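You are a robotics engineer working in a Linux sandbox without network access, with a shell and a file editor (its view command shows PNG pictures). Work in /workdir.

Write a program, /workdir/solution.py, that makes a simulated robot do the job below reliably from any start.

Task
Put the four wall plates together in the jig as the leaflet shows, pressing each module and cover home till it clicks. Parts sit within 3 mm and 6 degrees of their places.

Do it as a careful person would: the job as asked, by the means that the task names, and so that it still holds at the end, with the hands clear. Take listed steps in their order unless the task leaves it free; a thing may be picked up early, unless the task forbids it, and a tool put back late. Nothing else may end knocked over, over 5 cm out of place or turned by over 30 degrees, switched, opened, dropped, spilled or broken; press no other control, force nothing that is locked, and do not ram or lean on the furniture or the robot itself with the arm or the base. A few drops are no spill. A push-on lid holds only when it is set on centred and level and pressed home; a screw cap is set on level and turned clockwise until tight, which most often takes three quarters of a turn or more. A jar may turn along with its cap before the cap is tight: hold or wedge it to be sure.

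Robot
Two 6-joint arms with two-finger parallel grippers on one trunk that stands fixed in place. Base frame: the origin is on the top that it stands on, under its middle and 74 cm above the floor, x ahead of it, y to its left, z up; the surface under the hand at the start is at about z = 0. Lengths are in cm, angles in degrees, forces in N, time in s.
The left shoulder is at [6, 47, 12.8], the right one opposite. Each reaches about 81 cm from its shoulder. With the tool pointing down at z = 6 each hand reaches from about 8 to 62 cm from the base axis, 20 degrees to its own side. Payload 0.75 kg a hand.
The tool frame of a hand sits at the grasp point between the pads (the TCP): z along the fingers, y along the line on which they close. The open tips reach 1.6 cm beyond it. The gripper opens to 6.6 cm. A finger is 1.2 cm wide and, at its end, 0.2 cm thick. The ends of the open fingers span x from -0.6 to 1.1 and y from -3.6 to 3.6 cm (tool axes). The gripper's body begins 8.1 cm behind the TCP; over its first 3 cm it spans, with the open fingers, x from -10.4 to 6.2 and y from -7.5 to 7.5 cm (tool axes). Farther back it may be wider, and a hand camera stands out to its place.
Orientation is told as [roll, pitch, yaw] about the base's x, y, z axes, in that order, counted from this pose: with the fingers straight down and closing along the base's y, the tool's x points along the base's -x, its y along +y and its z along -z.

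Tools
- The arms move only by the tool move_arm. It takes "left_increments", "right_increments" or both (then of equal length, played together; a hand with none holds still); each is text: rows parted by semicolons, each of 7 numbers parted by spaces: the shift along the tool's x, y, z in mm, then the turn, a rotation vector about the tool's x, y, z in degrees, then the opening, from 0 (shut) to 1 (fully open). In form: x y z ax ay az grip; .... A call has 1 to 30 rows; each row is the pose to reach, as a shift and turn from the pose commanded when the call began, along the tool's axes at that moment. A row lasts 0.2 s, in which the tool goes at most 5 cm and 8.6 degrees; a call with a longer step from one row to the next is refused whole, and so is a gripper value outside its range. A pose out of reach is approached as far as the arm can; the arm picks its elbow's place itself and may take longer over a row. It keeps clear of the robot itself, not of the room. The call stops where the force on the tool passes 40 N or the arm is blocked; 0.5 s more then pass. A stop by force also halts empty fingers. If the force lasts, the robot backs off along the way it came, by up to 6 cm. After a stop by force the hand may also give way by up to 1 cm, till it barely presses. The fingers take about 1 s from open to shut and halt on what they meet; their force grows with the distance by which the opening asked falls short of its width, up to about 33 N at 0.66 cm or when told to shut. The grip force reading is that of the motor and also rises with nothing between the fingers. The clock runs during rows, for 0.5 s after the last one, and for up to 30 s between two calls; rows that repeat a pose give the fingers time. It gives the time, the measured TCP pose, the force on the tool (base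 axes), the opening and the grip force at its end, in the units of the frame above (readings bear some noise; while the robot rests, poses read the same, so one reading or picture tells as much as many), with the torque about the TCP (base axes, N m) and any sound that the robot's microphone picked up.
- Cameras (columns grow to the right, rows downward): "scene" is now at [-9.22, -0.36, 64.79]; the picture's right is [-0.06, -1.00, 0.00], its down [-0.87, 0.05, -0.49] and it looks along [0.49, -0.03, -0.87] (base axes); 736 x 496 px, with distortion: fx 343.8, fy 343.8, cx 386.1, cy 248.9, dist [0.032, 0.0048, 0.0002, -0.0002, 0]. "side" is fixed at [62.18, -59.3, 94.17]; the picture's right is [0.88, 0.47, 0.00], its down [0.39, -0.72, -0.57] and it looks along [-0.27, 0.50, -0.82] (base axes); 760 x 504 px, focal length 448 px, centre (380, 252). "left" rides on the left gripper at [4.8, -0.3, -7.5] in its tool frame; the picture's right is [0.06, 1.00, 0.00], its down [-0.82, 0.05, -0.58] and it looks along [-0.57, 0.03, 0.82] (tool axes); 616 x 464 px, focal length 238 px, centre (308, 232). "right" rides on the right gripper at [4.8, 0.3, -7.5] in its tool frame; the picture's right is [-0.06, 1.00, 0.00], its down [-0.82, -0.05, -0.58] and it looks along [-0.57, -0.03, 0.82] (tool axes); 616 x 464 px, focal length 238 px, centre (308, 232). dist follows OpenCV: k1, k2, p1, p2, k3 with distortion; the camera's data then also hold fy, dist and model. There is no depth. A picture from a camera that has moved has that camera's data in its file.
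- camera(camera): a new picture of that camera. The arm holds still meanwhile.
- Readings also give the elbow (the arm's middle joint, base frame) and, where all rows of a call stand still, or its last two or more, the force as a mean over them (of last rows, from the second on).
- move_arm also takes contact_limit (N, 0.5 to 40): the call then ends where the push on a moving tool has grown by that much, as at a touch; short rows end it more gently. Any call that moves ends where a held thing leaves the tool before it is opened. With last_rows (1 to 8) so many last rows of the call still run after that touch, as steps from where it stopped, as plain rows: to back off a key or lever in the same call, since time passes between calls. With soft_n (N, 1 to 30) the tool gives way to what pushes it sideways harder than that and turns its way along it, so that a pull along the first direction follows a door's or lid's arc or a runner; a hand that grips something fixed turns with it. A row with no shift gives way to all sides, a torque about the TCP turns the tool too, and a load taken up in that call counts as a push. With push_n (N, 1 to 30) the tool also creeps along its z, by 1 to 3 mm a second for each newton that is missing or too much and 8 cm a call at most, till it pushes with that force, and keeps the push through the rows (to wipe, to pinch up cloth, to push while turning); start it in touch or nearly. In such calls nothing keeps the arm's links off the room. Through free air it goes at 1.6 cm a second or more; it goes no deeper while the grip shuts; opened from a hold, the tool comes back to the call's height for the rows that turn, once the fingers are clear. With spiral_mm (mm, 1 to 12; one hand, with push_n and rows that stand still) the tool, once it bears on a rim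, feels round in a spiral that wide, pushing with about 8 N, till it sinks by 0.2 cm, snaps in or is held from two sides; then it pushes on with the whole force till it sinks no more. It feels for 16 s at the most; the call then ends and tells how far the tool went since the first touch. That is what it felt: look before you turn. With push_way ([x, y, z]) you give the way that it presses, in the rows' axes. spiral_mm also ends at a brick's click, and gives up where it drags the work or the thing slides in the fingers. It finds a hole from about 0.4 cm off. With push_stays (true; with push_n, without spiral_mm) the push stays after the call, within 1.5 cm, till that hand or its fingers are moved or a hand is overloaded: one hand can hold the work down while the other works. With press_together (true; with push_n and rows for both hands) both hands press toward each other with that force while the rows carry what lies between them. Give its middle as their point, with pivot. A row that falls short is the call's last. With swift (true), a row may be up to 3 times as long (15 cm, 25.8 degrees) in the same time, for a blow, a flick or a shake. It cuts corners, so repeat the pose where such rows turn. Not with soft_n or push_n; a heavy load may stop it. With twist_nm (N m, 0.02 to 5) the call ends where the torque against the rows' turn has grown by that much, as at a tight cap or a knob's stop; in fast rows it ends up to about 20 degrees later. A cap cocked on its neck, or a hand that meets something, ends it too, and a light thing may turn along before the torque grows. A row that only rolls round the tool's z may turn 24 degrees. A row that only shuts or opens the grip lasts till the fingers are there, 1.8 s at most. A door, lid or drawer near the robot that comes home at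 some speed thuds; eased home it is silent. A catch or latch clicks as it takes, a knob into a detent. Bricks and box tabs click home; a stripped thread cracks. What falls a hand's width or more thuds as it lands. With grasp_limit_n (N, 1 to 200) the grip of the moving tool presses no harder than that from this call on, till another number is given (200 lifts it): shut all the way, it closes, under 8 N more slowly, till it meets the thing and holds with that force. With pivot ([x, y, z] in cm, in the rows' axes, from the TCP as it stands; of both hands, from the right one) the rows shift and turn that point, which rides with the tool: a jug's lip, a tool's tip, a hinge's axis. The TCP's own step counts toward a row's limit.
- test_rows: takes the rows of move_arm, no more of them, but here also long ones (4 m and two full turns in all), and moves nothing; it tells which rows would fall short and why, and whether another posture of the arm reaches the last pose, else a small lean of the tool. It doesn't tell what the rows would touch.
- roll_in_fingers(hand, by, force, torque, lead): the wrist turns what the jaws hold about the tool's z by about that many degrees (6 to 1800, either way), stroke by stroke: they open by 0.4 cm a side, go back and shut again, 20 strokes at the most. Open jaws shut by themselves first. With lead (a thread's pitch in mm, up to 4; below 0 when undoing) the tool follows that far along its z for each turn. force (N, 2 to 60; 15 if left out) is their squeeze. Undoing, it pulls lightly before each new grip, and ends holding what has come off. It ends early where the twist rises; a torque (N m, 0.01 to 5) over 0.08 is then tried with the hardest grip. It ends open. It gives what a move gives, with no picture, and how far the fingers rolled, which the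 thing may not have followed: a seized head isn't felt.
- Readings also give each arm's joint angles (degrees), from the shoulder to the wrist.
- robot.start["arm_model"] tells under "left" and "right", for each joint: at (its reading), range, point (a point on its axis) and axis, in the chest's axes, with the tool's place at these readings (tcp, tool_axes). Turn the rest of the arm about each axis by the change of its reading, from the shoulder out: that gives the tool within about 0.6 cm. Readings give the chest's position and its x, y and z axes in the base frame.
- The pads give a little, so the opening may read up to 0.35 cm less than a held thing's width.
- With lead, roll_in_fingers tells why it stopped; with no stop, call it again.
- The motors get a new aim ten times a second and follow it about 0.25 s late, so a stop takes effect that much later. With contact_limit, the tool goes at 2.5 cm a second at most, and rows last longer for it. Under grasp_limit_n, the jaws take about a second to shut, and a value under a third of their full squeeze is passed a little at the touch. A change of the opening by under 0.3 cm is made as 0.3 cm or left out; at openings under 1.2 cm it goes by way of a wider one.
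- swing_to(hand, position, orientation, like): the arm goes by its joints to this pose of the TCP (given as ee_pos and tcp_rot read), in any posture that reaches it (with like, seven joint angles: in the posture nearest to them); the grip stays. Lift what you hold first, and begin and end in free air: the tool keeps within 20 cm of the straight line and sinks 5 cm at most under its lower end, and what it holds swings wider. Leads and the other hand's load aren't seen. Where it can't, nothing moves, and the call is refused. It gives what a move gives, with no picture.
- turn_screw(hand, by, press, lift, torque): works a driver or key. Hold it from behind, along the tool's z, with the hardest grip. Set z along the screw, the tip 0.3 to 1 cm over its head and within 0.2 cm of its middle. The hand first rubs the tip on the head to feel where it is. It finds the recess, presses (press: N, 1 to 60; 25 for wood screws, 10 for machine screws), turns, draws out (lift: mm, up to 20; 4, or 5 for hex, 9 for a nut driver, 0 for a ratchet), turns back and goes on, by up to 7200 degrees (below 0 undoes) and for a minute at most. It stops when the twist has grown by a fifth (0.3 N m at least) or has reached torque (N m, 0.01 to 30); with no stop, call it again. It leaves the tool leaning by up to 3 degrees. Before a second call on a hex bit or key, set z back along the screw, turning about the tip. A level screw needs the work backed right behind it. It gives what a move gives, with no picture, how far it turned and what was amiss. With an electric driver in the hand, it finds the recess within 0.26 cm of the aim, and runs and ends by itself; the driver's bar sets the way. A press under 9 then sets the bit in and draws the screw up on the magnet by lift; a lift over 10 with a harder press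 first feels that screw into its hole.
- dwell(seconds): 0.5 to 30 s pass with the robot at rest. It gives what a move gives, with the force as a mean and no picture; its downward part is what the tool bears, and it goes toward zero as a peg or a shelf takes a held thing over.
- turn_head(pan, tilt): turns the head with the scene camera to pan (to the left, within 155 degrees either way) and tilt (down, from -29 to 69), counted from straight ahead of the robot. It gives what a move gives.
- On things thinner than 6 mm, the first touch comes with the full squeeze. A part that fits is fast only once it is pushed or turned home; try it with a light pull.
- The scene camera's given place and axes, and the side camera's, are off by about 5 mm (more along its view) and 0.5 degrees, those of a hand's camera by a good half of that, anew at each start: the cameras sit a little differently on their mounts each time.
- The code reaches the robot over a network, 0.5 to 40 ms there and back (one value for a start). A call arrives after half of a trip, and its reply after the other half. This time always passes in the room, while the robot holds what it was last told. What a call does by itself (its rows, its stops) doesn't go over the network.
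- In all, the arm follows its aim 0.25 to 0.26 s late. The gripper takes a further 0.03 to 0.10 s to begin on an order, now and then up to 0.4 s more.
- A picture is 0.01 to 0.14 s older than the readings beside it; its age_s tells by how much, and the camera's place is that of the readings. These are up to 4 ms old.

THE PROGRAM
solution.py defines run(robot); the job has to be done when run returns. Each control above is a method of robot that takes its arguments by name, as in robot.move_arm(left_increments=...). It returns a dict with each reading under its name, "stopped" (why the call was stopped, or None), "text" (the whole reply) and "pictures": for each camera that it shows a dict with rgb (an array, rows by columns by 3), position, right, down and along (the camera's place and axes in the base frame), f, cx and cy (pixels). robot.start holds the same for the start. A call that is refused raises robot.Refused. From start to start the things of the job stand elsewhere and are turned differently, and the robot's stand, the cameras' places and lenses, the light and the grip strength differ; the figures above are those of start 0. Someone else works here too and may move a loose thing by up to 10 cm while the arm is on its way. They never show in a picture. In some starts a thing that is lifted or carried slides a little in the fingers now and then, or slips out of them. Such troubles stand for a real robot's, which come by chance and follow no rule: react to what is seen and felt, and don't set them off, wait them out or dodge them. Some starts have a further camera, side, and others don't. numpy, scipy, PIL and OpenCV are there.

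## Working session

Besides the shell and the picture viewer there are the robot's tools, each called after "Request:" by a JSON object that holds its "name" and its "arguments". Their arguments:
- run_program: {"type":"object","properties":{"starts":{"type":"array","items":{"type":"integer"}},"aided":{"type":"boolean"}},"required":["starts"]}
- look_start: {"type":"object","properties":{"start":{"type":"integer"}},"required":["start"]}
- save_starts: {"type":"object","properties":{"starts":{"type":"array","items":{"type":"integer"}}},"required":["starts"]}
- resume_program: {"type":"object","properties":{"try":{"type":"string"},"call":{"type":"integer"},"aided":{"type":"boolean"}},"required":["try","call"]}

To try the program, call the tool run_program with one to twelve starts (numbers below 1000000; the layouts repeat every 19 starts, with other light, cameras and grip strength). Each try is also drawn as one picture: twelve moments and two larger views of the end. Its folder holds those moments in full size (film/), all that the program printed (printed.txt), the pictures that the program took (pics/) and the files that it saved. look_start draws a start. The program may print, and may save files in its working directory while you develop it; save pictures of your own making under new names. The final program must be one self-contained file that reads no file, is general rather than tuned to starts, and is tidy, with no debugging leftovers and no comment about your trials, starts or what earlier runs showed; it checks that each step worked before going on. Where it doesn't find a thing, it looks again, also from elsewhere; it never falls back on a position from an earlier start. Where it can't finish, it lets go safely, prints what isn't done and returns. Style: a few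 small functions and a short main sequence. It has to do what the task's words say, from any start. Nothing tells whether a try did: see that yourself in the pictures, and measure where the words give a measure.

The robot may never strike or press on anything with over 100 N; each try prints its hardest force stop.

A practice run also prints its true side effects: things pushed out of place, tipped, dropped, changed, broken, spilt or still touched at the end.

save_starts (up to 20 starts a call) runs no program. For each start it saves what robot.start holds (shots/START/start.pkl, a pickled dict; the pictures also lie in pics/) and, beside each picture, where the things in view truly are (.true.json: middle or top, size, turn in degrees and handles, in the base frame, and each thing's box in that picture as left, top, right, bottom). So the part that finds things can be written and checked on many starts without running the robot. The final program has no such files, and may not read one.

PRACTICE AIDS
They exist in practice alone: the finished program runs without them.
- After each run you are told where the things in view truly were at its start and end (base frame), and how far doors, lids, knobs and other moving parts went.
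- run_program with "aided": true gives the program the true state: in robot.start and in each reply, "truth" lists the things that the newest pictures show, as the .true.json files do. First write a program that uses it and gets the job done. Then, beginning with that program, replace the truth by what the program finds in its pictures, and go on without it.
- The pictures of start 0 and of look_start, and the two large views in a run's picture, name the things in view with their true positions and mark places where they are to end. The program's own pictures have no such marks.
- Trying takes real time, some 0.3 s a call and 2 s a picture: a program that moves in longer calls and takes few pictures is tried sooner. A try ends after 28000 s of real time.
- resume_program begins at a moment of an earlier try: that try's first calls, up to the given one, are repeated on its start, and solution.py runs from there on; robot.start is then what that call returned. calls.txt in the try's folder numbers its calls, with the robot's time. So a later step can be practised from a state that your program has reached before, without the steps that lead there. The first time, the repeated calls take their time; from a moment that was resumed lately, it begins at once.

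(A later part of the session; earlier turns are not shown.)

View /workdir/tmp/a.png

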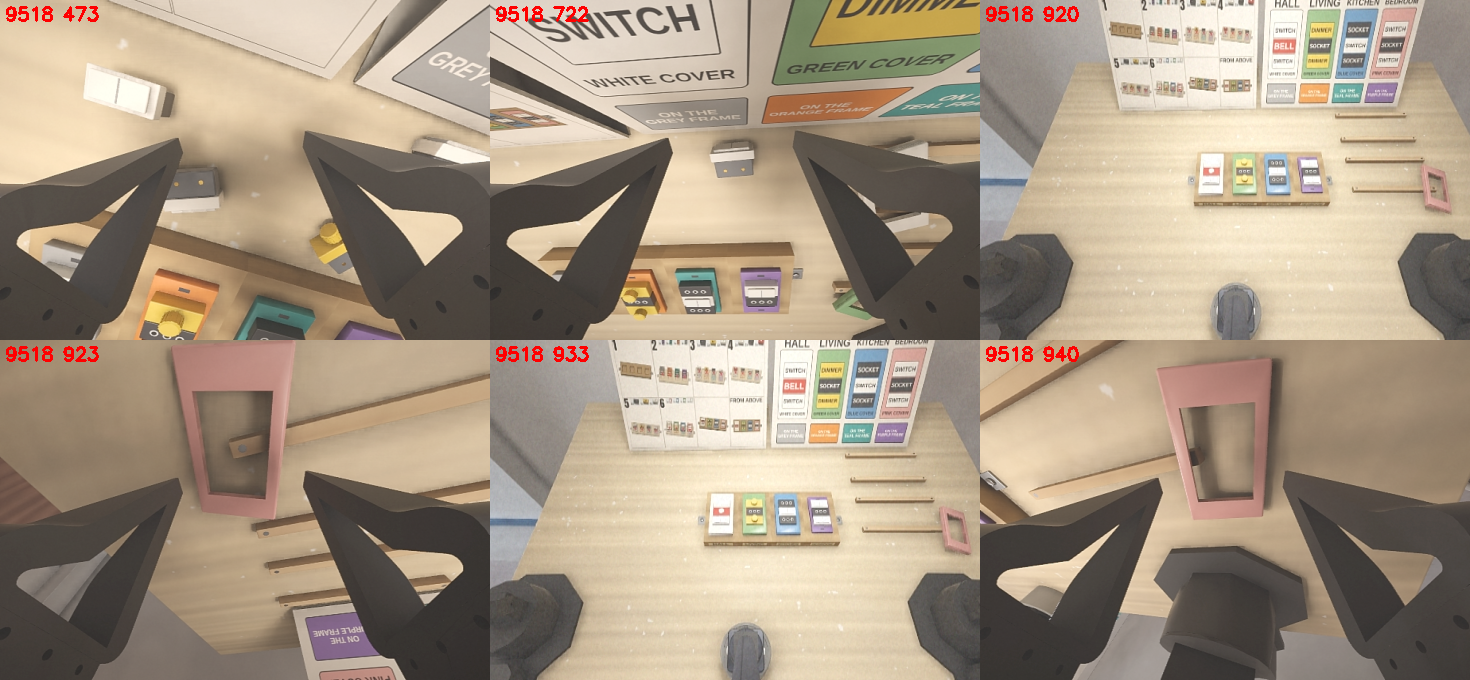

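```bash
cd /workdir && cmp solution.py runs/021_start9518/solution.py && cmp solution.py runs/020_start9500/solution.py && echo same; grep -n -i "truth\|open(\|pickle\|debug\|fault\|imread\|imwrite" solution.py; grep -l "All four" runs/02[01]_*/printed.txt | wc -l; grep -l "not where" runs/02[01]_*/printed.txt | wc -l; cat runs/02[01]_*/printed.txt | grep -v "not where\|All four" | sort | uniq -c; tail -48 solution.py
```

```text
same
1137:                turns.setdefault(round(heading(option[2][:3, 1]) / 60), option)
24
14
      2 Trying again: no bell is in sight.
      1 Trying again: no hand can take the bell.
      1 Trying again: no hand can take the switch.
      2 Trying again: the arm was stopped on its way.
      1 Trying again: the fingers missed the pink.
    if norm(arm.miss(arm.home)) > 3:
        arm.set_width(max(arm.width + 1, arm.grip * 6.6))
        arm.slide(raised(arm.tool, 4))


# ---------------------------------------------------------------- the main sequence

def fill(cell, slot):
    """Gets one part home, beginning afresh after each setback."""
    cell.heard, cell.wary = '', False
    for _ in range(12):
        try:
            placed = None
            if cell.wary:
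                for arm in cell.arms.values():
                    free_hand(cell, arm)
                placed = look_into(cell, slot)
            return finish(cell, slot, *(placed or deliver(cell, slot)))
        except TROUBLES as trouble:
            print(f'Trying again: {trouble}.')
            cell.wary = True
    raise Setback(f'the {slot[0]} could not be fitted')


def withdraw(cell):
    """Leaves both hands empty and clear of the work."""
    for _ in range(3):
        try:
            for arm in cell.arms.values():
                free_hand(cell, arm)
            return cell.park()
        except TROUBLES as trouble:
            print(f'The hands are not clear yet: {trouble}.')


def run(robot):
    cell = Cell(robot)
    try:
        cell.prepare()
        for slot in steps():
            fill(cell, slot)
    except TROUBLES as trouble:
        print(f'Giving up: {trouble}.')
    if cell.jig is not None:
        withdraw(cell)
    undone = [f'{name} {SHAPES[name].kind} in pocket {pocket + 1}'
              for name, pocket, row in steps() if (name, pocket, row) not in cell.seated]
    print('Not done: ' + ', '.join(undone) + '.' if undone else 'All four wall plates are together.')
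```

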